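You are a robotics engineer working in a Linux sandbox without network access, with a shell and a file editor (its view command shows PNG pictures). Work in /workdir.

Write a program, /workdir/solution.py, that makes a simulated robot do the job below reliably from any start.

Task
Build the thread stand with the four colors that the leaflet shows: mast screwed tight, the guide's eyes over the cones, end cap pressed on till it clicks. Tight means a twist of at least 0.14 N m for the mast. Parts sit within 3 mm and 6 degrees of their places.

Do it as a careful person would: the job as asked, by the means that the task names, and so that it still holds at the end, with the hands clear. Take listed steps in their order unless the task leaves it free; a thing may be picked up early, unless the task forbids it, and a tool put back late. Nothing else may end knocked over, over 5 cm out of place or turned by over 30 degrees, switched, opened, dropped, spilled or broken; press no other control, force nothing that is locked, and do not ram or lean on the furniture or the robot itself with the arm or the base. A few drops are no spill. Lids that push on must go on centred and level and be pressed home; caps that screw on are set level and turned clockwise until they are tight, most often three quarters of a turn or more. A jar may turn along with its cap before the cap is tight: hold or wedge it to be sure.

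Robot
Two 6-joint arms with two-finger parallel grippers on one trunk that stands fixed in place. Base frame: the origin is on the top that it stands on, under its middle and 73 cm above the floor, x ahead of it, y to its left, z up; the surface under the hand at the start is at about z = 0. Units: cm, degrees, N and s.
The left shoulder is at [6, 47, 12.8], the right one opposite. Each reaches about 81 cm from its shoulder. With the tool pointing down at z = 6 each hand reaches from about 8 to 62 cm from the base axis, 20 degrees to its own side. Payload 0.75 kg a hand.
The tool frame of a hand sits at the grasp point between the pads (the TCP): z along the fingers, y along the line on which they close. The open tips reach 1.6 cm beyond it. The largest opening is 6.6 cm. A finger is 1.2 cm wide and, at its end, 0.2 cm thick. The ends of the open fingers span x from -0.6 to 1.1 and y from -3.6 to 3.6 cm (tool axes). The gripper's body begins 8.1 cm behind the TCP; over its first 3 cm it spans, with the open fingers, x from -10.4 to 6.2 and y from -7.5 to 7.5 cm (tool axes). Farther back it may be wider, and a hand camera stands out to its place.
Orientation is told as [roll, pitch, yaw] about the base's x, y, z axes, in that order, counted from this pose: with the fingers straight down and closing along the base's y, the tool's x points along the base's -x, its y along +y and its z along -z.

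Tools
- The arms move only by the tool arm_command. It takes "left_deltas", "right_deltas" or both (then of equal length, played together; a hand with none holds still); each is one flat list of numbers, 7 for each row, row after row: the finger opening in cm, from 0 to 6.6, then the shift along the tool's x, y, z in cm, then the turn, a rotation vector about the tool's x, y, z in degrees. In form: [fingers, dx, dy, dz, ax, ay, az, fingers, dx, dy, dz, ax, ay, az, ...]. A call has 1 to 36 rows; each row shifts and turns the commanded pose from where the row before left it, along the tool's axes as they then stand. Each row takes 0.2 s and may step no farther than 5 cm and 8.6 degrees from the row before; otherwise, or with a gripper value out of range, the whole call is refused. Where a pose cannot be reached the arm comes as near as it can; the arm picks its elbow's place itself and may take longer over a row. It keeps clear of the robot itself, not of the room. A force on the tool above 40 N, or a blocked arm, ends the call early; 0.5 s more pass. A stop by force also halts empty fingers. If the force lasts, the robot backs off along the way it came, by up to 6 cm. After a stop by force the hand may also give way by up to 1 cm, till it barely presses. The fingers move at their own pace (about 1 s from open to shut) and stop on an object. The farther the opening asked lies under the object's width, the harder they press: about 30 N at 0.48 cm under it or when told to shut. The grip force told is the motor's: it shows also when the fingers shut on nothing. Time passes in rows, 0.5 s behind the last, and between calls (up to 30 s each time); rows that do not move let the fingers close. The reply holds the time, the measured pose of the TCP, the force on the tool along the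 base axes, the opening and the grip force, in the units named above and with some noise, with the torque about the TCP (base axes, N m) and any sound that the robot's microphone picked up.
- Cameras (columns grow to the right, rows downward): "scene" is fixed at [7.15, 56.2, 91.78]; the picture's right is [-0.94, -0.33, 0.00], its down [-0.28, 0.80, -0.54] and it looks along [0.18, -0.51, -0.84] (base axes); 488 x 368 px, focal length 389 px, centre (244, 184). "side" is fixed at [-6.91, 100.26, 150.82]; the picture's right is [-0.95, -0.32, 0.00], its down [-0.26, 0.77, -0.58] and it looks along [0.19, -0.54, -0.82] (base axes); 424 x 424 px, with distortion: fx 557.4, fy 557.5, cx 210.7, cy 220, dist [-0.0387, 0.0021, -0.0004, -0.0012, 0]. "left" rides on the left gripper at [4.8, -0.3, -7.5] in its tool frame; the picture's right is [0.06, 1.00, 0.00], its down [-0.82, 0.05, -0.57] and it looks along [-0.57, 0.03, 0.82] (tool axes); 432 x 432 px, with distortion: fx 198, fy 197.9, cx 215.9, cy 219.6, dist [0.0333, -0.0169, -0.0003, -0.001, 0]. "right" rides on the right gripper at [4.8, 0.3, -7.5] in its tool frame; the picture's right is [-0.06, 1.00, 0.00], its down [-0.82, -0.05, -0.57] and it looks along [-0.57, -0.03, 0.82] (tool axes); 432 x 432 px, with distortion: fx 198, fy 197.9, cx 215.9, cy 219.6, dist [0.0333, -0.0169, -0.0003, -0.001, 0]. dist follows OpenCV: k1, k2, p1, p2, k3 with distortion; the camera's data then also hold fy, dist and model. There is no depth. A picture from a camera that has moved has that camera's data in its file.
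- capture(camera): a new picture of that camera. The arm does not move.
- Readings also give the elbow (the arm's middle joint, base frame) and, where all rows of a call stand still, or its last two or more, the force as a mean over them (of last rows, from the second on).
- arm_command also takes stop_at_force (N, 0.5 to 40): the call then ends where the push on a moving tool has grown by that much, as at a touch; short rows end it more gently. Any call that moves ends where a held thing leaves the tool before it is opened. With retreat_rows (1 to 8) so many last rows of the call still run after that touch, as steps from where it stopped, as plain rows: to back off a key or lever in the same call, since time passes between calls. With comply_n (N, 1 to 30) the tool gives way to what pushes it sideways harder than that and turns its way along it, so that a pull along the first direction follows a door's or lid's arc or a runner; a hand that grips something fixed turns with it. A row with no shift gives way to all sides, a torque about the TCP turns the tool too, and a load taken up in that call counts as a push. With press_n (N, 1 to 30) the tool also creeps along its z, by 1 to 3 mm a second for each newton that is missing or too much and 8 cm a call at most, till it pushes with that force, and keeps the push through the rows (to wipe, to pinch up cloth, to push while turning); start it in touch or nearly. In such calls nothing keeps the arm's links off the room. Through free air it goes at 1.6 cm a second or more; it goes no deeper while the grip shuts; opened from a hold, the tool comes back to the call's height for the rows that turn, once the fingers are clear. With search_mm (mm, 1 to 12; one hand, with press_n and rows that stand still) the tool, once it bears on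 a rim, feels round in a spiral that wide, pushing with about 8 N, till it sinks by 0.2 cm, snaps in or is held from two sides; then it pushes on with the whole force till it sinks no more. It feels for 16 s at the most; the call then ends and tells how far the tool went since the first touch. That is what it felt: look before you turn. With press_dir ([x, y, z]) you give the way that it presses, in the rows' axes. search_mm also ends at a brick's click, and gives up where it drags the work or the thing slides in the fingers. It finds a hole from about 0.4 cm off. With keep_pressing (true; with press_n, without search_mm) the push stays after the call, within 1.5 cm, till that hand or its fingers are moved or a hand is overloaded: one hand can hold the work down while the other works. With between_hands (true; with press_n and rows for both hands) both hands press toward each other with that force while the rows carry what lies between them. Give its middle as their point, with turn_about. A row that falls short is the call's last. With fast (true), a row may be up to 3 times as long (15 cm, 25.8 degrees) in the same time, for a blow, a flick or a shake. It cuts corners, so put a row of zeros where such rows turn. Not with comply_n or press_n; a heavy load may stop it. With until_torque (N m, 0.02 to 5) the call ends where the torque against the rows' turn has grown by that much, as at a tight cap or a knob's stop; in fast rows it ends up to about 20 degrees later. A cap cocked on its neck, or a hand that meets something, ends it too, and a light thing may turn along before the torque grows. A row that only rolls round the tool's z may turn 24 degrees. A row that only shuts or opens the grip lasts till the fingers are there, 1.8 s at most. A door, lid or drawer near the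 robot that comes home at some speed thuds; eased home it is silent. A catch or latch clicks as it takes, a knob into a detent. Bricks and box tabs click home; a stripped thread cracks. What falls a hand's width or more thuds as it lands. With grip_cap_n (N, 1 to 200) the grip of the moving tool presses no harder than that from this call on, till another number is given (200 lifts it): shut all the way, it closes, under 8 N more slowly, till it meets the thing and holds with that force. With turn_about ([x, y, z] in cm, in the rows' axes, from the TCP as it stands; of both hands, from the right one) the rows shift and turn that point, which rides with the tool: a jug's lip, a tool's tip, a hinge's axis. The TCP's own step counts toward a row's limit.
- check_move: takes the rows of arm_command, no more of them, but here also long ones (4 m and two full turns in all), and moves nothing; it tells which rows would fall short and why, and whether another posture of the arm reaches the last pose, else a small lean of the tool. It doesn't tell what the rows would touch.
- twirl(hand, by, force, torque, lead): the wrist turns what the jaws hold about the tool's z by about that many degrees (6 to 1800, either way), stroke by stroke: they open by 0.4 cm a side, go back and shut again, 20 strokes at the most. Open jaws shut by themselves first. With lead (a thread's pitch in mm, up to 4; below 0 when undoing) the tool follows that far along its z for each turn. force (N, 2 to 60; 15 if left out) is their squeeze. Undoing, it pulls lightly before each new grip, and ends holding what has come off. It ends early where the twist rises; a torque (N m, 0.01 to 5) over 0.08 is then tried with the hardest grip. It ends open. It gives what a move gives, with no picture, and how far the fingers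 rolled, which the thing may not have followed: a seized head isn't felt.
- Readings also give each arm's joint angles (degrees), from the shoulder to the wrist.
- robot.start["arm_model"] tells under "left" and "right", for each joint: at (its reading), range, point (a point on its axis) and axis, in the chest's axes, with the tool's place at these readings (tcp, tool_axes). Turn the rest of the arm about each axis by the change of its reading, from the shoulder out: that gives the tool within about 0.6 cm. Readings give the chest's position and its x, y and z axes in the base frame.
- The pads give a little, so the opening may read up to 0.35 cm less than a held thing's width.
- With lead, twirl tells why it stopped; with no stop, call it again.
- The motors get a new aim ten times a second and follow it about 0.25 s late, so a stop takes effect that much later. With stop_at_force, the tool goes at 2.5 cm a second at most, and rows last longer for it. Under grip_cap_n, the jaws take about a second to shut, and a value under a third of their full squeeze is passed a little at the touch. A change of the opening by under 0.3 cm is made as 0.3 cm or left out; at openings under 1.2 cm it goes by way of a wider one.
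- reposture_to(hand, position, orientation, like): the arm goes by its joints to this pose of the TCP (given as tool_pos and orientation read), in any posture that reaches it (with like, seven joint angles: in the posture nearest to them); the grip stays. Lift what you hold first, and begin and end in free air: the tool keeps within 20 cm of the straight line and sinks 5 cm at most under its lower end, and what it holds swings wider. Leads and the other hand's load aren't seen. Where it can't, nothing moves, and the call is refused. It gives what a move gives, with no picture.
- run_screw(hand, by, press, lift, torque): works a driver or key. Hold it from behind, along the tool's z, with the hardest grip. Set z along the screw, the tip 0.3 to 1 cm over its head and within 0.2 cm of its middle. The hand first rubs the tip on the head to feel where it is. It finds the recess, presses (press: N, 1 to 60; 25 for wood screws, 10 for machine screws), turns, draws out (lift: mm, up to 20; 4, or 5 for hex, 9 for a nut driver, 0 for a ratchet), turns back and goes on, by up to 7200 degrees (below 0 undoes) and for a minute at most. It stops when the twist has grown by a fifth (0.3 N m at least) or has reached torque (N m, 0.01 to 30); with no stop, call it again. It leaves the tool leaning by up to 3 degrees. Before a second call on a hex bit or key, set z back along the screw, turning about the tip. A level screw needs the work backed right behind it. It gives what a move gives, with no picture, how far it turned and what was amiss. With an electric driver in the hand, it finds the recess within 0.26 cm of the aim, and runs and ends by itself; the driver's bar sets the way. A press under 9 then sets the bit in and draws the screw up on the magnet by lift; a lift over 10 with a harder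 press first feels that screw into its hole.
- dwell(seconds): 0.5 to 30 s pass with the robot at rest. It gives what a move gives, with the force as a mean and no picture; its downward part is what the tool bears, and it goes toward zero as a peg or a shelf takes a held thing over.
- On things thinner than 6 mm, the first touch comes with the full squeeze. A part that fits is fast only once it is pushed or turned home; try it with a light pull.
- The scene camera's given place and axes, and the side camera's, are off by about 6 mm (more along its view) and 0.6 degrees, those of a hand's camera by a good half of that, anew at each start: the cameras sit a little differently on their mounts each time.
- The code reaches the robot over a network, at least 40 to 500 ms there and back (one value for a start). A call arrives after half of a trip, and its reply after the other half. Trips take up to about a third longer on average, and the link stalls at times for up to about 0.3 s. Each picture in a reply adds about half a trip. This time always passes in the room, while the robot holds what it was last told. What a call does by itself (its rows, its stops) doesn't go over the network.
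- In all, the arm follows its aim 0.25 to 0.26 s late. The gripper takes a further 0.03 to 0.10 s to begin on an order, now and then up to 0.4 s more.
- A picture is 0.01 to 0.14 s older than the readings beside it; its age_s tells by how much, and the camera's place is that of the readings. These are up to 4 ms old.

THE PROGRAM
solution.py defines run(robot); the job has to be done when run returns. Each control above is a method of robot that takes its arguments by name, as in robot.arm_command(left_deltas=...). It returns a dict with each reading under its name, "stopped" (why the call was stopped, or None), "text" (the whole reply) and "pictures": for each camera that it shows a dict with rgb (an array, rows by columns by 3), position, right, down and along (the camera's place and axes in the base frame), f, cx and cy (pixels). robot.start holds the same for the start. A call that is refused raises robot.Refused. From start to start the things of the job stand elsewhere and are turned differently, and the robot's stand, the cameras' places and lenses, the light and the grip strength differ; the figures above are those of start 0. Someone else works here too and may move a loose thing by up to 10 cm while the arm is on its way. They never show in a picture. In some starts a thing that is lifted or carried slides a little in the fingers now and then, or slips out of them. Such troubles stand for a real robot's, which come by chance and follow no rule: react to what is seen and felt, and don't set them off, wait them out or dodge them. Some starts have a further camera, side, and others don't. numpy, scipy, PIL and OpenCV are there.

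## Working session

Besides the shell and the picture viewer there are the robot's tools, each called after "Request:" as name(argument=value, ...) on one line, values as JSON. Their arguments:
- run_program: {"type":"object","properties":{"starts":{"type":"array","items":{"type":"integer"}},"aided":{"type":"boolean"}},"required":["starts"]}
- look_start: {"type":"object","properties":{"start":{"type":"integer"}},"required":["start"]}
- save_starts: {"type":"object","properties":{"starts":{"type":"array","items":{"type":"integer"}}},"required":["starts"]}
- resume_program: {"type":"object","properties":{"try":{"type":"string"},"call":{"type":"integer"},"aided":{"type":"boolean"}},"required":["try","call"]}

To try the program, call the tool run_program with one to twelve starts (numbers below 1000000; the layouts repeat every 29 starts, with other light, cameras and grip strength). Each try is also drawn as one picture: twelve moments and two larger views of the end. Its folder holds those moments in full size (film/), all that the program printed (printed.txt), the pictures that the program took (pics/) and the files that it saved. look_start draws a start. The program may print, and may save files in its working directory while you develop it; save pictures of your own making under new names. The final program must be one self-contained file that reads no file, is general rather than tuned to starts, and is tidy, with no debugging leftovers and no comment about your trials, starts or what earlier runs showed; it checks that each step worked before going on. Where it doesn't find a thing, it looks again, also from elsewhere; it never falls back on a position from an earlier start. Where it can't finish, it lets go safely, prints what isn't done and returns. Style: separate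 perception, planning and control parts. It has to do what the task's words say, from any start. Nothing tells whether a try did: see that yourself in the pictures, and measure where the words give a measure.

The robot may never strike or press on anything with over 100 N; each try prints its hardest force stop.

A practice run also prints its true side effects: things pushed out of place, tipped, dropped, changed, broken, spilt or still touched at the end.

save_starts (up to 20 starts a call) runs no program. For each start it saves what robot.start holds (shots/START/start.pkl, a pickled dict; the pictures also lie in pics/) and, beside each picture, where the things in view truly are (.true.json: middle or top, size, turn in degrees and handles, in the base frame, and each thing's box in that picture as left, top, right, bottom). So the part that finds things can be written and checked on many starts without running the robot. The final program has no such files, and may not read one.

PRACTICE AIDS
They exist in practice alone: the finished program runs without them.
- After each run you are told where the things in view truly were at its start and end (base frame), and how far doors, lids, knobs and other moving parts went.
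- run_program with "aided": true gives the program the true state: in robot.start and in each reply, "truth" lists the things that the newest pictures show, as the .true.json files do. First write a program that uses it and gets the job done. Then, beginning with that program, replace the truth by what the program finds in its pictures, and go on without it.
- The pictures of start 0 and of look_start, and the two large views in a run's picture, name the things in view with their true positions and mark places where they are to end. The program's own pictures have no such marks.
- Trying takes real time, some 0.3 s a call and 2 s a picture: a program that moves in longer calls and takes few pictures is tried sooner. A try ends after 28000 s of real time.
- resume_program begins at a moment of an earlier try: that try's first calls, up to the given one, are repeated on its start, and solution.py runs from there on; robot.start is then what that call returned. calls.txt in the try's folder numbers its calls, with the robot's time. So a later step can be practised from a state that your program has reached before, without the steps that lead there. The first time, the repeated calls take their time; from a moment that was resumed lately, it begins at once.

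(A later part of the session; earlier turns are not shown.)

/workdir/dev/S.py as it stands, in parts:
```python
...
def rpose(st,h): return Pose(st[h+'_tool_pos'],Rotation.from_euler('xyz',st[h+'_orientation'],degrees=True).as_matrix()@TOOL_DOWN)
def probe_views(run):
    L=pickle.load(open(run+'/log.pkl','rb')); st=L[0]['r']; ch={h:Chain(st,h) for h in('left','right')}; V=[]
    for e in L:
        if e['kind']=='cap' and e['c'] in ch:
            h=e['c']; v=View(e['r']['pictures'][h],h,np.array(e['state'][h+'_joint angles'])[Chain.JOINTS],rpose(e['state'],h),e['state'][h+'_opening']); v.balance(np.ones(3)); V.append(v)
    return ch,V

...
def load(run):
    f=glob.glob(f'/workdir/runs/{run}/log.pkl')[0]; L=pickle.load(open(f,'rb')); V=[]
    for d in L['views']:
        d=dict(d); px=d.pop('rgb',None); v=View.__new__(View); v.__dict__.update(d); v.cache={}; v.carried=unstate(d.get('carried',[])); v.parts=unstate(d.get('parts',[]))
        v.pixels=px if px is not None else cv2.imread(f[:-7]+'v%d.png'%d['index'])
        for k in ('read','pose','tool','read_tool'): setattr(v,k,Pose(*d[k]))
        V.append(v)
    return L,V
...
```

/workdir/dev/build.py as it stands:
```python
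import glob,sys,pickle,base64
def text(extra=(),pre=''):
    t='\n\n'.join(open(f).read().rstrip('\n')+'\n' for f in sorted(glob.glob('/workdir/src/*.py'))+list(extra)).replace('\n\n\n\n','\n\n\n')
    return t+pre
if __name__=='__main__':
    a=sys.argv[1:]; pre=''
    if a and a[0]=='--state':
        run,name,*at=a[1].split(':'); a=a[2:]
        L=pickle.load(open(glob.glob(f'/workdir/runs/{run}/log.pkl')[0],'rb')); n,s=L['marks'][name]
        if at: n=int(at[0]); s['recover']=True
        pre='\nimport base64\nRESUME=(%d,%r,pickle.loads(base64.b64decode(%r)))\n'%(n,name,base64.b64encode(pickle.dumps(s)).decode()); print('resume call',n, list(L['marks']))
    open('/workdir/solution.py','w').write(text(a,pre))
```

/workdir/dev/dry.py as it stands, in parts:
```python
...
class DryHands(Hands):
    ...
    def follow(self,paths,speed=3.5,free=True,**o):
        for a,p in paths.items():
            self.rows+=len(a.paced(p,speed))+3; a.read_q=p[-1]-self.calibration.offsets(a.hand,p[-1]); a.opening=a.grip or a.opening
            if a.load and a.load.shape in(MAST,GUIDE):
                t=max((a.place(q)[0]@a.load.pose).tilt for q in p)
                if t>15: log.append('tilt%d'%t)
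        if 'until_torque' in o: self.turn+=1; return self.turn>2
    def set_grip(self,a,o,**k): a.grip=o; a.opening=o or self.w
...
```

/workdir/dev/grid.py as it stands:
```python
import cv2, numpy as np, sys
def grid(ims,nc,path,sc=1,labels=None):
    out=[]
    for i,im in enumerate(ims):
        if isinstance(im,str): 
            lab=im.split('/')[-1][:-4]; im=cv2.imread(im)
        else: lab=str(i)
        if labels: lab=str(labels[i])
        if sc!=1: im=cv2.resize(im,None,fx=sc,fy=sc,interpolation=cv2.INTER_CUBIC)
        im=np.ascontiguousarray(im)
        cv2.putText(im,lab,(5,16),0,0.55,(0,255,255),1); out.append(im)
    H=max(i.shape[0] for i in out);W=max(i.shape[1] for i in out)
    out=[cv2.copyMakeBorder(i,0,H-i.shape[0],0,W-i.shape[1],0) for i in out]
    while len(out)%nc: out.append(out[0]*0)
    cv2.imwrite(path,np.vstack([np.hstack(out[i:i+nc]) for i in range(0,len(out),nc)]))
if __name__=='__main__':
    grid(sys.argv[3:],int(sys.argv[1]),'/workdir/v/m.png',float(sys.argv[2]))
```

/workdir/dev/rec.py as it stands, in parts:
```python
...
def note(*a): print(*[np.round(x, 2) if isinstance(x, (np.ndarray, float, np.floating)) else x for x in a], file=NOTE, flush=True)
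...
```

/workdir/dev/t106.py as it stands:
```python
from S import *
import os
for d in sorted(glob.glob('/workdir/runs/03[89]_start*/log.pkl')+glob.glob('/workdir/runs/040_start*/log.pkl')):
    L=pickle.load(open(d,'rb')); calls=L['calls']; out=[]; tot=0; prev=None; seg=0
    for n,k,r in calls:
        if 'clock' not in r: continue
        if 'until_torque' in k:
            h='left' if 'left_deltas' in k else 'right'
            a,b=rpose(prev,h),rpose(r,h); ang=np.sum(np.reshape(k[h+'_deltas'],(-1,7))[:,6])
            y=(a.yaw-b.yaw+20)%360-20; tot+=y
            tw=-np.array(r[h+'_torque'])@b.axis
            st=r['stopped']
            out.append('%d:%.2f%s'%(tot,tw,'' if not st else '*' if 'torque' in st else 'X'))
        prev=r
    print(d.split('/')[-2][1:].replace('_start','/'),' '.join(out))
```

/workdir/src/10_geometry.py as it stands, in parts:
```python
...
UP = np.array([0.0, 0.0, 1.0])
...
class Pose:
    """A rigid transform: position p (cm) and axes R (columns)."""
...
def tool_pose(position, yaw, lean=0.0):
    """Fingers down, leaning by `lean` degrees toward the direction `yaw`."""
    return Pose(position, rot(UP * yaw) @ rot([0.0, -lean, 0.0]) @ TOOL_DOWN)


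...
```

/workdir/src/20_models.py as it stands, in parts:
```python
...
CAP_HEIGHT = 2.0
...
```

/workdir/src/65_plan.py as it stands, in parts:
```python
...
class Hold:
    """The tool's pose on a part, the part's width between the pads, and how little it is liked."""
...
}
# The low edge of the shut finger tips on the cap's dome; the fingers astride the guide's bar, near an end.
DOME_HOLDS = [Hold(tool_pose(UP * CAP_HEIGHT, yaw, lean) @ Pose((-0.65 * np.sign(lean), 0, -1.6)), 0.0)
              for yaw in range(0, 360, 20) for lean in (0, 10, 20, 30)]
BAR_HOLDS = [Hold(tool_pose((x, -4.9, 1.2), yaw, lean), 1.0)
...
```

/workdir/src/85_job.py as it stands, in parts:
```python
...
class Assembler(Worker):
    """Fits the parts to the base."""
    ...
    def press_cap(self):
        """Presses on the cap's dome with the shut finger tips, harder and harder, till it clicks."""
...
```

```bash
cd /workdir && cat > dev/t107.py <<'EOF'
import glob,re
for f in sorted(glob.glob('/workdir/runs/03[3-9]_start*/note.txt')+glob.glob('/workdir/runs/04[03]_start*/note.txt')):
    out=[];on=0;cur=[]
    for l in open(f):
        if l.startswith('DOME'): on=1;cur=[]
        elif on==1 and l.startswith('FEEL'): on=2
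        elif on==2 and ' n3 ' in l:
            m=re.search(r'F\[(.*?)\]',l); cur.append('X' if 'stopped' in l else '%d'%float(m.group(1).split(',')[2]))
        elif on and (l.startswith(('PRESS','TROUBLE'))): out.append(' '.join(cur)+(' ok' if l[0]=='P' else ' !')); on=0
    if out: print(f.split('/')[-2][1:].replace('_start','/'),' | '.join(out))
EOF
python3 dev/t107.py; sed -n '/^DOME/,/^TROUBLE/p' runs/043_start144/note.txt | head -30 | tail -16 | cut -c1-250
```

```text
35/11 17 23 ok
35/12 11 15 15 ok
35/15  ok
35/19 17 ok
35/23  ok
35/28 11 19 ok
35/5  ! | 15 ok
35/7 15 20 ok
36/11 11 11 ok
38/100 15 15 ok
38/101 15 ok
38/102 11 11 ok
38/104 20 19 19 ok
38/105 15 ok
38/106 12 21 19 ok
38/108 19 ok
38/110 13 ok
38/111 19 22 ok
38/112 12 25 ok
39/103 14 22 15 ok
39/110 13 ok
39/113 21 ok
39/114 8 11 14 ok
39/115 18 14 28 30 ok
39/116 12 ok
39/117 9 19 22 20 25 ok
39/118  ok
39/119 22 ok
39/120 20 ok
39/121 18 19 18 27 ok
39/122 10 11 ok
40/115 20 17 ok
40/119 21 ok
40/123 12 22 19 ok
40/124 16 14 18 16 ok
40/125 17 21 ok
40/126 17 ok
40/128 10 ok
40/129 14 16 19 ok
40/130 9 20 13 ok
40/132 12 ok
40/136 6 18 17 ok
43/127 8 14 ok
43/131 22 ok
43/133 9 12 ok
43/134 16 ok
43/135 17 10 19 ok
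43/137 14 20 ok
43/139 17 ok
43/140 11 17 19 16 30 33 ! | 15 19 24 23 X ! | 11 18 20 27 ok
43/141 13 ok
43/142 14 20 22 ok
43/143 18 20 28 16 29 30 27 X ! | 17 ok
43/144 7 10 13 26 17 X ! | 21 ok
  #439 662.7s  l n3 [33.13, 1.75, 29.23] [-0.8, -20.6, -65.9] F[-3.4, 3.9, 10.7] T[-0.1, -0.14, 0.05] g0.00/23 
  #440 663.9s  l n3 [33.11, 1.75, 29.21] [-0.9, -20.6, -65.5] F[-2.4, 2.2, 13.2] T[-0.2, -0.1, -0.02] g0.00/23 
  #441 665.1s  l n3 [33.12, 1.75, 29.2] [-0.9, -20.6, -65.5] F[5.7, -12.1, 26.9] T[0.2, 0.04, -0.01] g0.00/23 
  #442 666.3s  l n3 [33.1, 1.77, 29.2] [-0.7, -20.6, -65.7] F[-0.5, -1.0, 17.2] T[-0.26, -0.15, -0.02] g0.00/23 
  #443 667.6s  l n3 [33.05, 1.75, 29.34] [-0.7, -21.0, -65.7] F[1.1, -2.1, 2.8] T[0.18, 0.09, -0.02] g0.02/1 stopped in row 3 (left hand): the force on the tool passed its limit at 40 N (the readings are from after the stop); the commanded pose is no
TEXT stopped in row 3 (left hand): the force on the tool passed its limit at 40 N (the readings are from after the stop); the commanded pose is now the measured one
TROUBLE stopped in row 3 (left hand): the force on the tool passed its limit at 40 N (the readings are from after the stop); the commanded pose is now the measured one ['persist', 'do', 'outer', 'press_cap', 'send']
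DOME
  #475 710.7s  r n10 [25.74, -36.43, 33.4] [-2.7, -2.7, 17.1] F[3.0, 1.2, 3.8] T[0.15, -0.11, 0.01] g6.61/0 
 travelled right [-0.17 -0.21  0.37]
  #476 714.7s  l n17 [32.25, 3.39, 34.5] [-0.5, -21.5, -66.1] F[-6.2, 10.0, -9.2] T[-0.05, 0.04, -0.02] g2.07/0 
 travelled left [-0.06 -0.03 -0.14]
 refit end cap v117 1 p[33.04  2.07 24.98] t0.8/-155 y74.5 moved [ 0.07  0.02 -0.03] 0.98/43 
  #478 716.3s  l n2 [32.25, 3.35, 34.55] [-0.5, -21.6, -66.0] F[-6.2, 9.0, -9.0] T[-0.16, -0.12, 0.01] g0.00/26 
  #479 718.3s  l n7 [33.33, 1.92, 30.19] [-0.8, -22.8, -65.7] F[0.1, -1.3, 3.2] T[0.06, 0.05, 0.01] g0.00/26 
  #480 719.1s  l n1 [33.4, 1.6, 29.8] [-0.9, -23.0, -65.5] F[1.2, -2.1, 4.9] T[0.17, 0.01, -0.02] g0.00/26 
```

```bash
cd /workdir && grep -n "def tool_pose" -A6 src/10_geometry.py && cat > dev/capx.py <<'EOF'
OFF = 0.2
DOME_HOLDS = [Hold(tool_pose(UP * CAP_HEIGHT, yaw, lean) @ Pose(((-0.65 - OFF) * np.sign(lean), 0, -1.6)), 0.0)
              for yaw in range(0, 360, 20) for lean in (0, 10, 20, 30)]
def _do(self, step):
    try: self.press_cap()
    except Trouble as t: print(t)
Assembler.do = _do
def clear_hands(self, step): pass
Assembler.clear_hands = clear_hands
EOF
python3 dev/build.py --state 043_start144:press dev/rec.py dev/capx.py | cut -c1-20; cd dev; python3 -c "
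from S import *
t=tool_pose(UP*2,0,20); print(t.R, t([-0.65,0,0]), (t@Pose((-0.65,0,-1.6)))([0.65,0,1.6]),(t@Pose((-0.65,0,-1.6)))([-0.65,0,1.6]))"
```

```text
107:def tool_pose(position, yaw, lean=0.0):
108-    """Fingers down, leaning by `lean` degrees toward the direction `yaw`."""
109-    return Pose(position, rot(UP * yaw) @ rot([0.0, -lean, 0.0]) @ TOOL_DOWN)
110-
111-
112-class Chain:
113-    """Kinematics of one arm in the frame of its readings."""
resume call 427 ['st
[[-0.94  0.    0.34]
 [ 0.    1.    0.  ]
 [-0.34  0.   -0.94]] [0.61 0.   2.22] [0. 0. 2.] [1.22 0.   2.44]
```

Request:
resume_program(try="043_start144", call=427)

```text
start 144: the program ran to its end; ended at 668 s after 16 calls; force stops 0; side effects: none; picture: runs/044_start144/film.png
truly, at the start (base frame, cm): cone stand base middle [29.8, 2.0, 4.8], turned -90.0 degrees; cone holder middle [43.4, 36.1, 3.0], turned 151.0 degrees; cone holder middle [44.5, 26.9, 3.0], turned 18.0 degrees; cone holder middle [34.8, 24.0, 3.0], turned -90.0 degrees; cone holder middle [35.2, 39.7, 3.0], turned -168.0 degrees; blue thread cone middle [35.0, -28.5, 6.1], turned -90.0 degrees; white thread cone middle [43.2, -25.5, 6.1], turned 67.0 degrees; black thread cone middle [38.6, -37.6, 6.1], turned 7.0 degrees; beige thread cone middle [35.0, -19.5, 6.1], turned -90.0 degrees; thread guide middle [43.2, 2.0, 1.6], turned -90.0 degrees; mast middle [27.0, 41.8, 13.8], turned -90.0 degrees; end cap middle [24.0, 50.3, 1.0], turned 131.0 degrees; green work board middle [34.5, 2.0, 0.5], turned -90.0 degrees; red thread cone middle [26.0, -28.5, 6.1], turned -90.0 degrees; leaflet middle [60.0, 18.5, 13.3], turned -89.0 degrees; peg block middle [27.0, 41.8, 2.5], turned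 -90.0 degrees
truly, at the end (base frame, cm): cone stand base middle [29.8, 2.0, 4.8], turned -90.0 degrees; cone holder middle [27.3, 5.7, 4.6], turned 148.0 degrees; cone holder middle [27.4, -1.7, 4.6], turned 10.0 degrees; cone holder middle [27.4, 13.3, 4.6], turned -101.0 degrees; cone holder middle [27.3, -9.2, 4.6], turned -55.0 degrees; blue thread cone middle [27.4, 13.3, 8.1], turned -57.0 degrees; white thread cone middle [27.2, 5.9, 8.1], turned 74.0 degrees; black thread cone middle [27.5, -1.7, 8.1], turned 56.0 degrees; beige thread cone middle [27.3, -9.1, 8.1], turned -82.0 degrees; thread guide middle [30.6, 2.0, 24.4], turned -90.0 degrees; mast middle [33.5, 2.0, 15.0], turned -136.0 degrees; end cap middle [33.5, 2.0, 26.1], turned -155.0 degrees; red thread cone middle [26.0, -28.5, 6.1], turned -90.0 degrees; green work board middle [34.5, 2.0, 0.5], turned -90.0 degrees; leaflet middle [60.0, 18.5, 13.3], turned -89.0 degrees
The leaflet shows: blue, white, black, beige
The thread stand is built.
```

```bash
cd /workdir && grep "DOME\|FEEL\|TROUBLE\|PRESS\| n3 \|heard\|refit end" runs/044_start144/note.txt | cut -c1-170; sed -i 's/^OFF = .*/OFF = -0.15/' dev/capx.py; python3 dev/build.py --state 043_start144:press dev/rec.py dev/capx.py | cut -c1-20
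```

```text
DOME
 refit end cap v0 1 p[32.99  2.08 25.02] t0.5/-154 y74.5 moved [-0.02 -0.03 -0.05] 0.98/43 
FEEL False off [0.01 0.07] h [0.74 0.76 0.58 0.3  0.07 0.06 0.02] side [0.06 0.12 0.02 0.11 0.07 0.1  0.12] Fz 12.2
  #439 663.0s  l n3 [33.38, 1.59, 29.25] [-1.4, -21.1, -65.2] F[1.8, -2.2, 13.6] T[0.12, 0.03, -0.03] g0.00/24 
  #440 664.2s  l n3 [33.44, 1.61, 29.26] [-1.1, -21.0, -65.4] F[2.2, -5.2, 19.5] T[0.06, 0.04, -0.02] g0.00/24 
  #441 665.4s  l n3 [33.44, 1.58, 29.17] [-1.0, -20.9, -65.3] F[0.5, -3.4, 17.5] T[-0.11, -0.06, -0.01] g0.00/23 
TEXT heard: snap
PRESS True
resume call 427 ['st
```

Request:
resume_program(try="043_start144", call=427)

```text
start 144: the program ran to its end; ended at 671 s after 19 calls; force stops 1, the hardest at 40 N; side effects: cs knob is still touched; picture: runs/045_start144/film.png
truly, at the start (base frame, cm): cone stand base middle [29.8, 2.0, 4.8], turned -90.0 degrees; cone holder middle [43.4, 36.1, 3.0], turned 151.0 degrees; cone holder middle [44.5, 26.9, 3.0], turned 18.0 degrees; cone holder middle [34.8, 24.0, 3.0], turned -90.0 degrees; cone holder middle [35.2, 39.7, 3.0], turned -168.0 degrees; blue thread cone middle [35.0, -28.5, 6.1], turned -90.0 degrees; white thread cone middle [43.2, -25.5, 6.1], turned 67.0 degrees; black thread cone middle [38.6, -37.6, 6.1], turned 7.0 degrees; beige thread cone middle [35.0, -19.5, 6.1], turned -90.0 degrees; thread guide middle [43.2, 2.0, 1.6], turned -90.0 degrees; mast middle [27.0, 41.8, 13.8], turned -90.0 degrees; end cap middle [24.0, 50.3, 1.0], turned 131.0 degrees; green work board middle [34.5, 2.0, 0.5], turned -90.0 degrees; red thread cone middle [26.0, -28.5, 6.1], turned -90.0 degrees; leaflet middle [60.0, 18.5, 13.3],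 turned -89.0 degrees; peg block middle [27.0, 41.8, 2.5], turned -90.0 degrees
truly, at the end (base frame, cm): cone stand base middle [29.8, 2.0, 4.8], turned -90.0 degrees; cone holder middle [27.4, -1.7, 4.6], turned 10.0 degrees; cone holder middle [27.4, 13.3, 4.6], turned -101.0 degrees; cone holder middle [27.3, -9.2, 4.6], turned -55.0 degrees; blue thread cone middle [27.4, 13.3, 8.1], turned -57.0 degrees; white thread cone middle [27.2, 5.9, 8.1], turned 74.0 degrees; black thread cone middle [27.5, -1.7, 8.1], turned 56.0 degrees; beige thread cone middle [27.3, -9.1, 8.1], turned -82.0 degrees; thread guide middle [30.7, 1.9, 24.3], turned -89.0 degrees; mast middle [33.5, 2.0, 15.0], turned -136.0 degrees; end cap middle [33.5, 2.0, 26.3], turned -153.0 degrees; green work board middle [34.5, 2.0, 0.5], turned -90.0 degrees; red thread cone middle [26.0, -28.5, 6.1], turned -90.0 degrees; leaflet middle [60.0, 18.5, 13.3], turned -89.0 degrees
The leaflet shows: blue, white, black, beige
stopped in row 3 (left hand): the force on the tool passed its limit at 40 N (the readings are from after the stop); the commanded pose is now the measured one
The thread stand is built.
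```

```bash
cd /workdir && grep "DOME\|FEEL\|TROUBLE\|PRESS\| n3 \|heard\|refit end" runs/045_start144/note.txt | cut -c1-170
```

```text
DOME
 refit end cap v0 1 p[33.01  2.07 25.02] t0.5/-152 y74.5 moved [ 0.01 -0.04 -0.05] 0.98/43 
FEEL False off [0.05 0.02] h [0.83 0.71 0.31 0.3  0.19 0.18 0.16 0.15 0.13] side [0.06 0.03 0.09 0.03 0.06 0.05 0.05 0.05 0.07] Fz 5.8
  #441 664.6s  l n3 [33.3, 1.91, 29.24] [-1.0, -21.4, -65.4] F[-0.7, 0.7, 13.2] T[-0.16, -0.1, -0.01] g0.00/24 
  #442 665.8s  l n3 [33.31, 1.91, 29.23] [-1.0, -21.4, -65.3] F[5.6, -7.9, 25.4] T[0.25, 0.01, -0.02] g0.00/23 
  #443 667.0s  l n3 [33.31, 1.93, 29.22] [-1.0, -21.4, -65.3] F[1.3, -2.9, 19.5] T[-0.21, -0.11, 0.04] g0.00/24 
  #444 668.2s  l n3 [33.31, 1.94, 29.21] [-0.8, -21.3, -65.4] F[7.4, -13.1, 32.2] T[0.07, 0.05, -0.01] g0.00/24 
  #445 669.4s  l n3 [33.3, 1.95, 29.2] [-0.8, -21.3, -65.4] F[2.2, -4.6, 25.8] T[-0.21, -0.16, 0.04] g0.00/24 
  #446 670.6s  l n3 [33.34, 1.89, 29.33] [-0.6, -21.7, -65.5] F[3.3, -3.6, 4.3] T[0.19, 0.03, 0.04] g0.02/1 stopped in row 3 (left hand): the force on the tool passed its
TROUBLE stopped in row 3 (left hand): the force on the tool passed its limit at 40 N (the readings are from after the stop); the commanded pose is now the measured one ['
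```

```bash
cd /workdir && sed -i 's/^OFF = .*/OFF = 0.45/' dev/capx.py; python3 dev/build.py --state 043_start144:press dev/rec.py dev/capx.py | cut -c1-20
```

```text
resume call 427 ['st
```

Request:
resume_program(try="043_start144", call=427)

```text
start 144: the program ran to its end; ended at 668 s after 15 calls; force stops 0; side effects: none; picture: runs/046_start144/film.png
truly, at the start (base frame, cm): cone stand base middle [29.8, 2.0, 4.8], turned -90.0 degrees; cone holder middle [43.4, 36.1, 3.0], turned 151.0 degrees; cone holder middle [44.5, 26.9, 3.0], turned 18.0 degrees; cone holder middle [34.8, 24.0, 3.0], turned -90.0 degrees; cone holder middle [35.2, 39.7, 3.0], turned -168.0 degrees; blue thread cone middle [35.0, -28.5, 6.1], turned -90.0 degrees; white thread cone middle [43.2, -25.5, 6.1], turned 67.0 degrees; black thread cone middle [38.6, -37.6, 6.1], turned 7.0 degrees; beige thread cone middle [35.0, -19.5, 6.1], turned -90.0 degrees; thread guide middle [43.2, 2.0, 1.6], turned -90.0 degrees; mast middle [27.0, 41.8, 13.8], turned -90.0 degrees; end cap middle [24.0, 50.3, 1.0], turned 131.0 degrees; green work board middle [34.5, 2.0, 0.5], turned -90.0 degrees; red thread cone middle [26.0, -28.5, 6.1], turned -90.0 degrees; leaflet middle [60.0, 18.5, 13.3], turned -89.0 degrees; peg block middle [27.0, 41.8, 2.5], turned -90.0 degrees
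truly, at the end (base frame, cm): cone stand base middle [29.8, 2.0, 4.8], turned -90.0 degrees; cone holder middle [27.4, -1.7, 4.6], turned 10.0 degrees; cone holder middle [27.4, 13.3, 4.6], turned -101.0 degrees; cone holder middle [27.3, -9.2, 4.6], turned -55.0 degrees; blue thread cone middle [27.4, 13.3, 8.1], turned -57.0 degrees; white thread cone middle [27.2, 5.9, 8.1], turned 74.0 degrees; black thread cone middle [27.5, -1.7, 8.1], turned 56.0 degrees; beige thread cone middle [27.3, -9.1, 8.1], turned -82.0 degrees; thread guide middle [30.7, 2.0, 24.4], turned -90.0 degrees; mast middle [33.5, 2.0, 15.0], turned -136.0 degrees; end cap middle [33.5, 2.0, 26.1], turned -155.0 degrees; red thread cone middle [26.0, -28.5, 6.1], turned -90.0 degrees; green work board middle [34.5, 2.0, 0.5], turned -90.0 degrees; leaflet middle [60.0, 18.5, 13.3], turned -89.0 degrees
The leaflet shows: blue, white, black, beige
The thread stand is built.
```

```bash
cd /workdir && grep "DOME\|FEEL\|TROUBLE\|PRESS\| n3 \|heard\|refit end" runs/046_start144/note.txt | cut -c1-170; sed -i 's/^OFF = .*/OFF = 0.75/' dev/capx.py; python3 dev/build.py --state 043_start144:press dev/rec.py dev/capx.py | cut -c1-20
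```

```text
DOME
 refit end cap v0 1 p[33.    2.06 25.04] t0.5/-154 y74.5 moved [-0.   -0.05 -0.04] 0.98/44 
FEEL False off [0.01 0.15] h [ 1.09  0.59  0.32  0.02  0.06 -0.04] side [0.03 0.13 0.08 0.15 0.08 0.16] Fz 0.0
  #438 662.3s  l n3 [33.55, 1.18, 29.3] [-0.9, -21.5, -65.7] F[1.7, -1.9, 9.7] T[-0.13, -0.1, 0.0] g0.00/23 
  #439 663.5s  l n3 [33.56, 1.2, 29.28] [-0.5, -21.4, -65.9] F[-1.7, 1.4, 8.5] T[-0.18, -0.08, -0.04] g0.00/24 
  #440 664.7s  l n3 [33.57, 1.19, 29.19] [-0.7, -21.3, -65.6] F[3.5, -6.4, 17.1] T[0.01, -0.07, -0.01] g0.00/23 
TEXT heard: snap
PRESS True
resume call 427 ['st
```

Request:
resume_program(try="043_start144", call=427)

```text
start 144: the program ran to its end; ended at 669 s after 17 calls; force stops 0; side effects: none; picture: runs/047_start144/film.png
truly, at the start (base frame, cm): cone stand base middle [29.8, 2.0, 4.8], turned -90.0 degrees; cone holder middle [43.4, 36.1, 3.0], turned 151.0 degrees; cone holder middle [44.5, 26.9, 3.0], turned 18.0 degrees; cone holder middle [34.8, 24.0, 3.0], turned -90.0 degrees; cone holder middle [35.2, 39.7, 3.0], turned -168.0 degrees; blue thread cone middle [35.0, -28.5, 6.1], turned -90.0 degrees; white thread cone middle [43.2, -25.5, 6.1], turned 67.0 degrees; black thread cone middle [38.6, -37.6, 6.1], turned 7.0 degrees; beige thread cone middle [35.0, -19.5, 6.1], turned -90.0 degrees; thread guide middle [43.2, 2.0, 1.6], turned -90.0 degrees; mast middle [27.0, 41.8, 13.8], turned -90.0 degrees; end cap middle [24.0, 50.3, 1.0], turned 131.0 degrees; green work board middle [34.5, 2.0, 0.5], turned -90.0 degrees; red thread cone middle [26.0, -28.5, 6.1], turned -90.0 degrees; leaflet middle [60.0, 18.5, 13.3], turned -89.0 degrees; peg block middle [27.0, 41.8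, 2.5], turned -90.0 degrees
truly, at the end (base frame, cm): cone stand base middle [29.8, 2.0, 4.8], turned -90.0 degrees; cone holder middle [27.4, -1.7, 4.6], turned 10.0 degrees; cone holder middle [27.4, 13.3, 4.6], turned -101.0 degrees; cone holder middle [27.3, -9.2, 4.6], turned -55.0 degrees; blue thread cone middle [27.4, 13.3, 8.1], turned -57.0 degrees; white thread cone middle [27.2, 5.9, 8.1], turned 74.0 degrees; black thread cone middle [27.5, -1.7, 8.1], turned 56.0 degrees; beige thread cone middle [27.3, -9.1, 8.1], turned -82.0 degrees; thread guide middle [30.7, 2.0, 24.4], turned -89.0 degrees; mast middle [33.5, 2.0, 15.0], turned -136.0 degrees; end cap middle [33.5, 2.0, 26.1], turned -154.0 degrees; red thread cone middle [26.0, -28.5, 6.1], turned -90.0 degrees; green work board middle [34.5, 2.0, 0.5], turned -90.0 degrees; leaflet middle [60.0, 18.5, 13.3], turned -89.0 degrees
The leaflet shows: blue, white, black, beige
The thread stand is built.
```

```bash
cd /workdir && grep "DOME\|FEEL\|TROUBLE\|PRESS\| n3 \|heard\|refit end" runs/047_start144/note.txt | cut -c1-170
```

```text
DOME
 refit end cap v0 1 p[33.04  2.05 24.99] t0.5/-154 y74.5 moved [ 0.04 -0.06 -0.08] 0.98/44 
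FEEL False off [-0.03  0.04] h [ 1.1   0.66  0.46  0.2   0.01 -0.03 -0.1  -0.12] side [0.08 0.09 0.04 0.01 0.05 0.   0.05 0.05] Fz 0.4
  #440 663.9s  l n3 [33.67, 0.96, 29.25] [-1.1, -20.8, -65.5] F[-3.0, 4.1, 8.8] T[-0.13, -0.13, 0.03] g0.00/24 
  #441 665.1s  l n3 [33.69, 0.98, 29.23] [-0.8, -20.7, -65.6] F[-0.2, 0.1, 12.6] T[-0.16, -0.08, -0.02] g0.00/24 
  #442 666.3s  l n3 [33.7, 0.95, 29.15] [-1.1, -20.6, -65.4] F[1.9, -4.4, 17.2] T[0.03, -0.09, 0.03] g0.00/24 
TEXT heard: snap
PRESS True
```

```bash
cd /workdir && python3 - <<'EOF'
p='src/65_plan.py'; s=open(p).read()
old='''DOME_HOLDS = [Hold(tool_pose(UP * CAP_HEIGHT, yaw, lean) @ Pose((-0.65 * np.sign(lean), 0, -1.6)), 0.0)
              for yaw in range(0, 360, 20) for lean in (0, 10, 20, 30)]'''
new='''DOME_HOLDS = [Hold(tool_pose(UP * CAP_HEIGHT, yaw, lean) @ Pose((-1.1, 0, -1.6)), 0.0)
              for yaw in range(0, 360, 20) for lean in (10, 20, 30)]'''
assert old in s
s=s.replace(old,new).replace("# The low edge of the shut finger tips on the cap's dome; the fingers astride the guide's bar, near an end.","# The low edge of the shut finger tips on the cap's middle (off it, the cap binds); the fingers astride the guide's bar.")
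open(p,'w').write(s)
EOF
cd dev; python3 t106.py 2>/dev/null | head -0; sed -i "s#glob.glob('/workdir/runs/03\[89\]_start\*/log.pkl')+glob.glob('/workdir/runs/040_start\*/log.pkl')#glob.glob('/workdir/runs/'+sys.argv[1]+'_start*/log.pkl')#" t106.py; python3 t106.py 043; cd ..; for r in 134 137; do echo == $r; sed -n '/^SCREW/,/^STEP 9/p' runs/043_start$r/note.txt | grep "TIGHT\|refit base" | cut -c1-150; done
```

```text
43/127 139:0.03 405:0.04 449:0.01 500:0.01* 765:0.06 810:0.04 1075:0.04 1120:0.02 1384:-0.10*
43/131 159:0.05 425:0.05 470:0.02 735:0.06 780:0.06 1045:0.06 1089:0.07 1355:0.04 1400:0.01 1433:-0.08*
43/133 149:0.01 414:0.04 459:0.09 724:0.02 768:0.10 1034:0.03 1078:0.03 1344:0.03 1389:0.04 1432:-0.15*
43/134 69:-0.00 80:-0.04* 220:0.01 360:0.08 499:0.05 638:0.04 777:0.03 916:0.09 1055:0.10 1194:0.04 1334:0.03 1383:-0.14*
43/135 160:0.05 425:0.02 469:0.02 735:0.03 779:0.02 1045:0.04 1089:0.05 1355:0.07 1399:0.02 1438:-0.07*
43/137 39:0.12 199:0.05 360:0.04 519:0.04 533:-0.03* 693:0.03 710:0.01* 869:0.08 1029:0.02 1189:0.07 1210:-0.03* 1238:-0.08* 1276:-0.06*
43/139 150:0.05 415:0.04 460:0.04 726:0.04 770:0.03 1036:0.03 1081:0.03 1346:0.01 1391:0.04 1440:-0.13*
43/140 90:0.07 230:0.04 370:0.03 510:0.06 649:0.06 789:0.08 803:-0.05* 943:0.04 1082:0.04 1222:0.07 1362:0.05 1394:-0.11*
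43/141 61:0.16 221:0.02 380:0.07 540:0.05 699:0.05 859:0.07 1019:0.07 1178:0.01 1182:-0.04* 1341:0.08 1381:-0.05*
43/142 160:0.00 424:0.03 469:0.05 735:-0.02 779:0.04 1044:0.02 1089:0.01 1354:0.03 1398:0.03 1429:-0.13*
43/143 68:-0.01 207:0.11 346:0.06 486:0.04 625:0.06 645:-0.03* 784:0.09 923:0.09 1062:0.06 1202:0.07 1341:0.07 1369:-0.15*
43/144 80:0.03 240:0.10 400:0.01 560:0.08 720:0.04 880:0.06 1040:0.05 1200:-0.01 1360:0.03 1439:-0.03*
== 134
 refit base v74 1 p[29.54  1.85  0.94] t0.0/-94 y-89.8 moved [ 0.01  0.02 -0.  ] 0.99/98 
TIGHTEN False left [ 0.52 -0.03  0.08] lean 12.44
TIGHTEN True left [ 0.22 -0.05  0.34] lean 11.95
 refit base v75 1 p[29.55  1.81  0.94] t0.0/0 y-90.0 moved [ 0.   -0.04  0.  ] 0.99/89 
== 137
 refit base v83 1 p[30.45 -3.2   0.94] t0.0/47 y-90.1 moved [ 0.16 -0.08  0.  ] 0.99/105 
TIGHTEN False right [0.02 0.04 0.06] lean 11.9
TIGHTEN False right [-0.14  0.28  0.07] lean 11.78
TIGHTEN False right [0.21 0.04 0.03] lean 12.13
TIGHTEN False right [-0.15  0.41  0.01] lean 11.99
TIGHTEN True right [-0.12  0.17  0.3 ] lean 11.88
 refit base v84 1 p[30.41 -3.11  0.94] t0.0/-167 y-90.0 moved [-0.04  0.09 -0.  ] 0.94/88 
```

```bash
cd /workdir/dev && cat > turns.py <<'EOF'
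from S import *
for d in sorted(glob.glob('/workdir/runs/'+sys.argv[1]+'_start*/log.pkl')):
    L=pickle.load(open(d,'rb')); tot=0; prev=None; on=False; tw=[]
    end=L['marks'].get('step9',(1e9,))[0]
    for n,k,r in L['calls']:
        if 'clock' not in r: continue
        on|='until_torque' in k
        hs=[h for h in('left','right') if h+'_deltas' in k]
        if on and n<=end and len(hs)==1 and r[hs[0]+'_opening']<3 and prev[hs[0]+'_opening']<3:
            h=hs[0]; a,b=rpose(prev,h),rpose(r,h); tot+=(a.yaw-b.yaw+20)%360-20; tw.append(-np.array(r[h+'_torque'])@b.axis)
        prev=r
    print(d.split('/')[-2][1:].replace('_start','/'),'%d'%tot,np.round(tw[-6:],2))
EOF
python3 turns.py 043; python3 turns.py 040; python3 dry.py 0 3 6 12 16 20 21 22 25 28 2>&1 | sed 's/|L.*|M/|M/' | cut -c1-200
```

```text
43/127 1441 [-0.13  0.16  0.19  0.22  0.28  0.05]
43/131 1451 [-0.04  0.18  0.24  0.25  0.31 -0.02]
43/133 1440 [ 0.01 -0.15 -0.11  0.2   0.27  0.02]
43/134 1438 [-0.14 -0.15  0.19  0.2   0.27 -0.05]
43/135 1452 [-0.07 -0.05  0.13  0.22  0.27  0.02]
43/137 1451 [-0.09  0.22  0.26  0.25  0.26 -0.01]
43/139 1458 [-0.09  0.14  0.21  0.25  0.29  0.02]
43/140 1462 [0.21 0.18 0.24 0.25 0.3  0.07]
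43/141 1438 [-0.02  0.1   0.16  0.17  0.31  0.01]
43/142 1443 [-0.13 -0.1   0.16  0.19  0.29  0.02]
43/143 1434 [ 0.16  0.18  0.21  0.18  0.24 -0.02]
43/144 1462 [0.18 0.22 0.27 0.21 0.39 0.04]
40/115 1448 [-0.07  0.22  0.22  0.26  0.22  0.02]
40/119 1470 [ 0.16  0.23  0.26  0.26  0.33 -0.02]
40/123 1442 [-0.13 -0.07  0.22  0.27  0.29 -0.02]
40/124 1448 [-0.12 -0.01  0.19  0.26  0.28  0.01]
40/125 1481 [-0.1   0.22  0.23  0.15  0.31 -0.  ]
40/126 1447 [-0.1   0.24  0.27  0.26  0.36  0.09]
40/127 210 [ 0.01  0.04 -0.03  0.01  0.03  0.05]
40/128 1467 [0.02 0.18 0.2  0.21 0.34 0.02]
40/129 1454 [ 0.   -0.12 -0.1   0.22  0.29  0.04]
40/130 1620 [-0.01 -0.07 -0.1   0.18  0.29  0.  ]
40/132 1500 [-0.03  0.18  0.24  0.2   0.3   0.01]
40/136 1701 [0.11 0.22 0.21 0.22 0.27 0.05]
0 16s/394s |M L0 !4 t159 screw L0/320|G L10|C  i3L0 domel10/e61 barl0
3 14s/416s |M L22 t50 screw R0/320|G R0>(37,-20)R29h (c7 e36) tilt17|C  i3L29 domer10/e45 barr0
6 13s/400s |M L8 t110 screw R0/320|G L10|C  i3L10 domel20/e56 barr0
12 12s/355s |M L14 t70 screw L11/150|G L10h>(43,26)L29 (c7 e42)|C  i3L20 domel20/e43 barr0
16 18s/405s |M L14 t70 screw L21/170|G L10h>(43,26)L29 (c7 e42)|C  i3L55>(13,-13) !4 i3L20 domel20/e43 barr0
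20 14s/382s |M L14 t70 screw L21/170|G L0>(40,26)L29 (c7 e42)|C  i3L20 domel20/e44 barr0
21 13s/388s |M L22 t40 screw R15/180|G R0>(40,-19) !4R20|C  i3L29 domer20/e48 barl0
Traceback (most recent call last):
  File "/workdir/dev/dry.py", line 73, in <module>
    r=Robot(); r.start=pickle.load(open(f'/workdir/shots/{s}/start.pkl','rb')); log=[]; t0=time.time()
                                   ~~~~^^^^^^^^^^^^^^^^^^^^^^^^^^^^^^^^^^^^^^
FileNotFoundError: [Errno 2] No such file or directory: '/workdir/shots/22/start.pkl'
```

```bash
cd /workdir && python3 dev/build.py dev/rec.py; df -h /workdir | tail -1
```

```text
/dev/vda        252G  8.3G   73G  11% /
```

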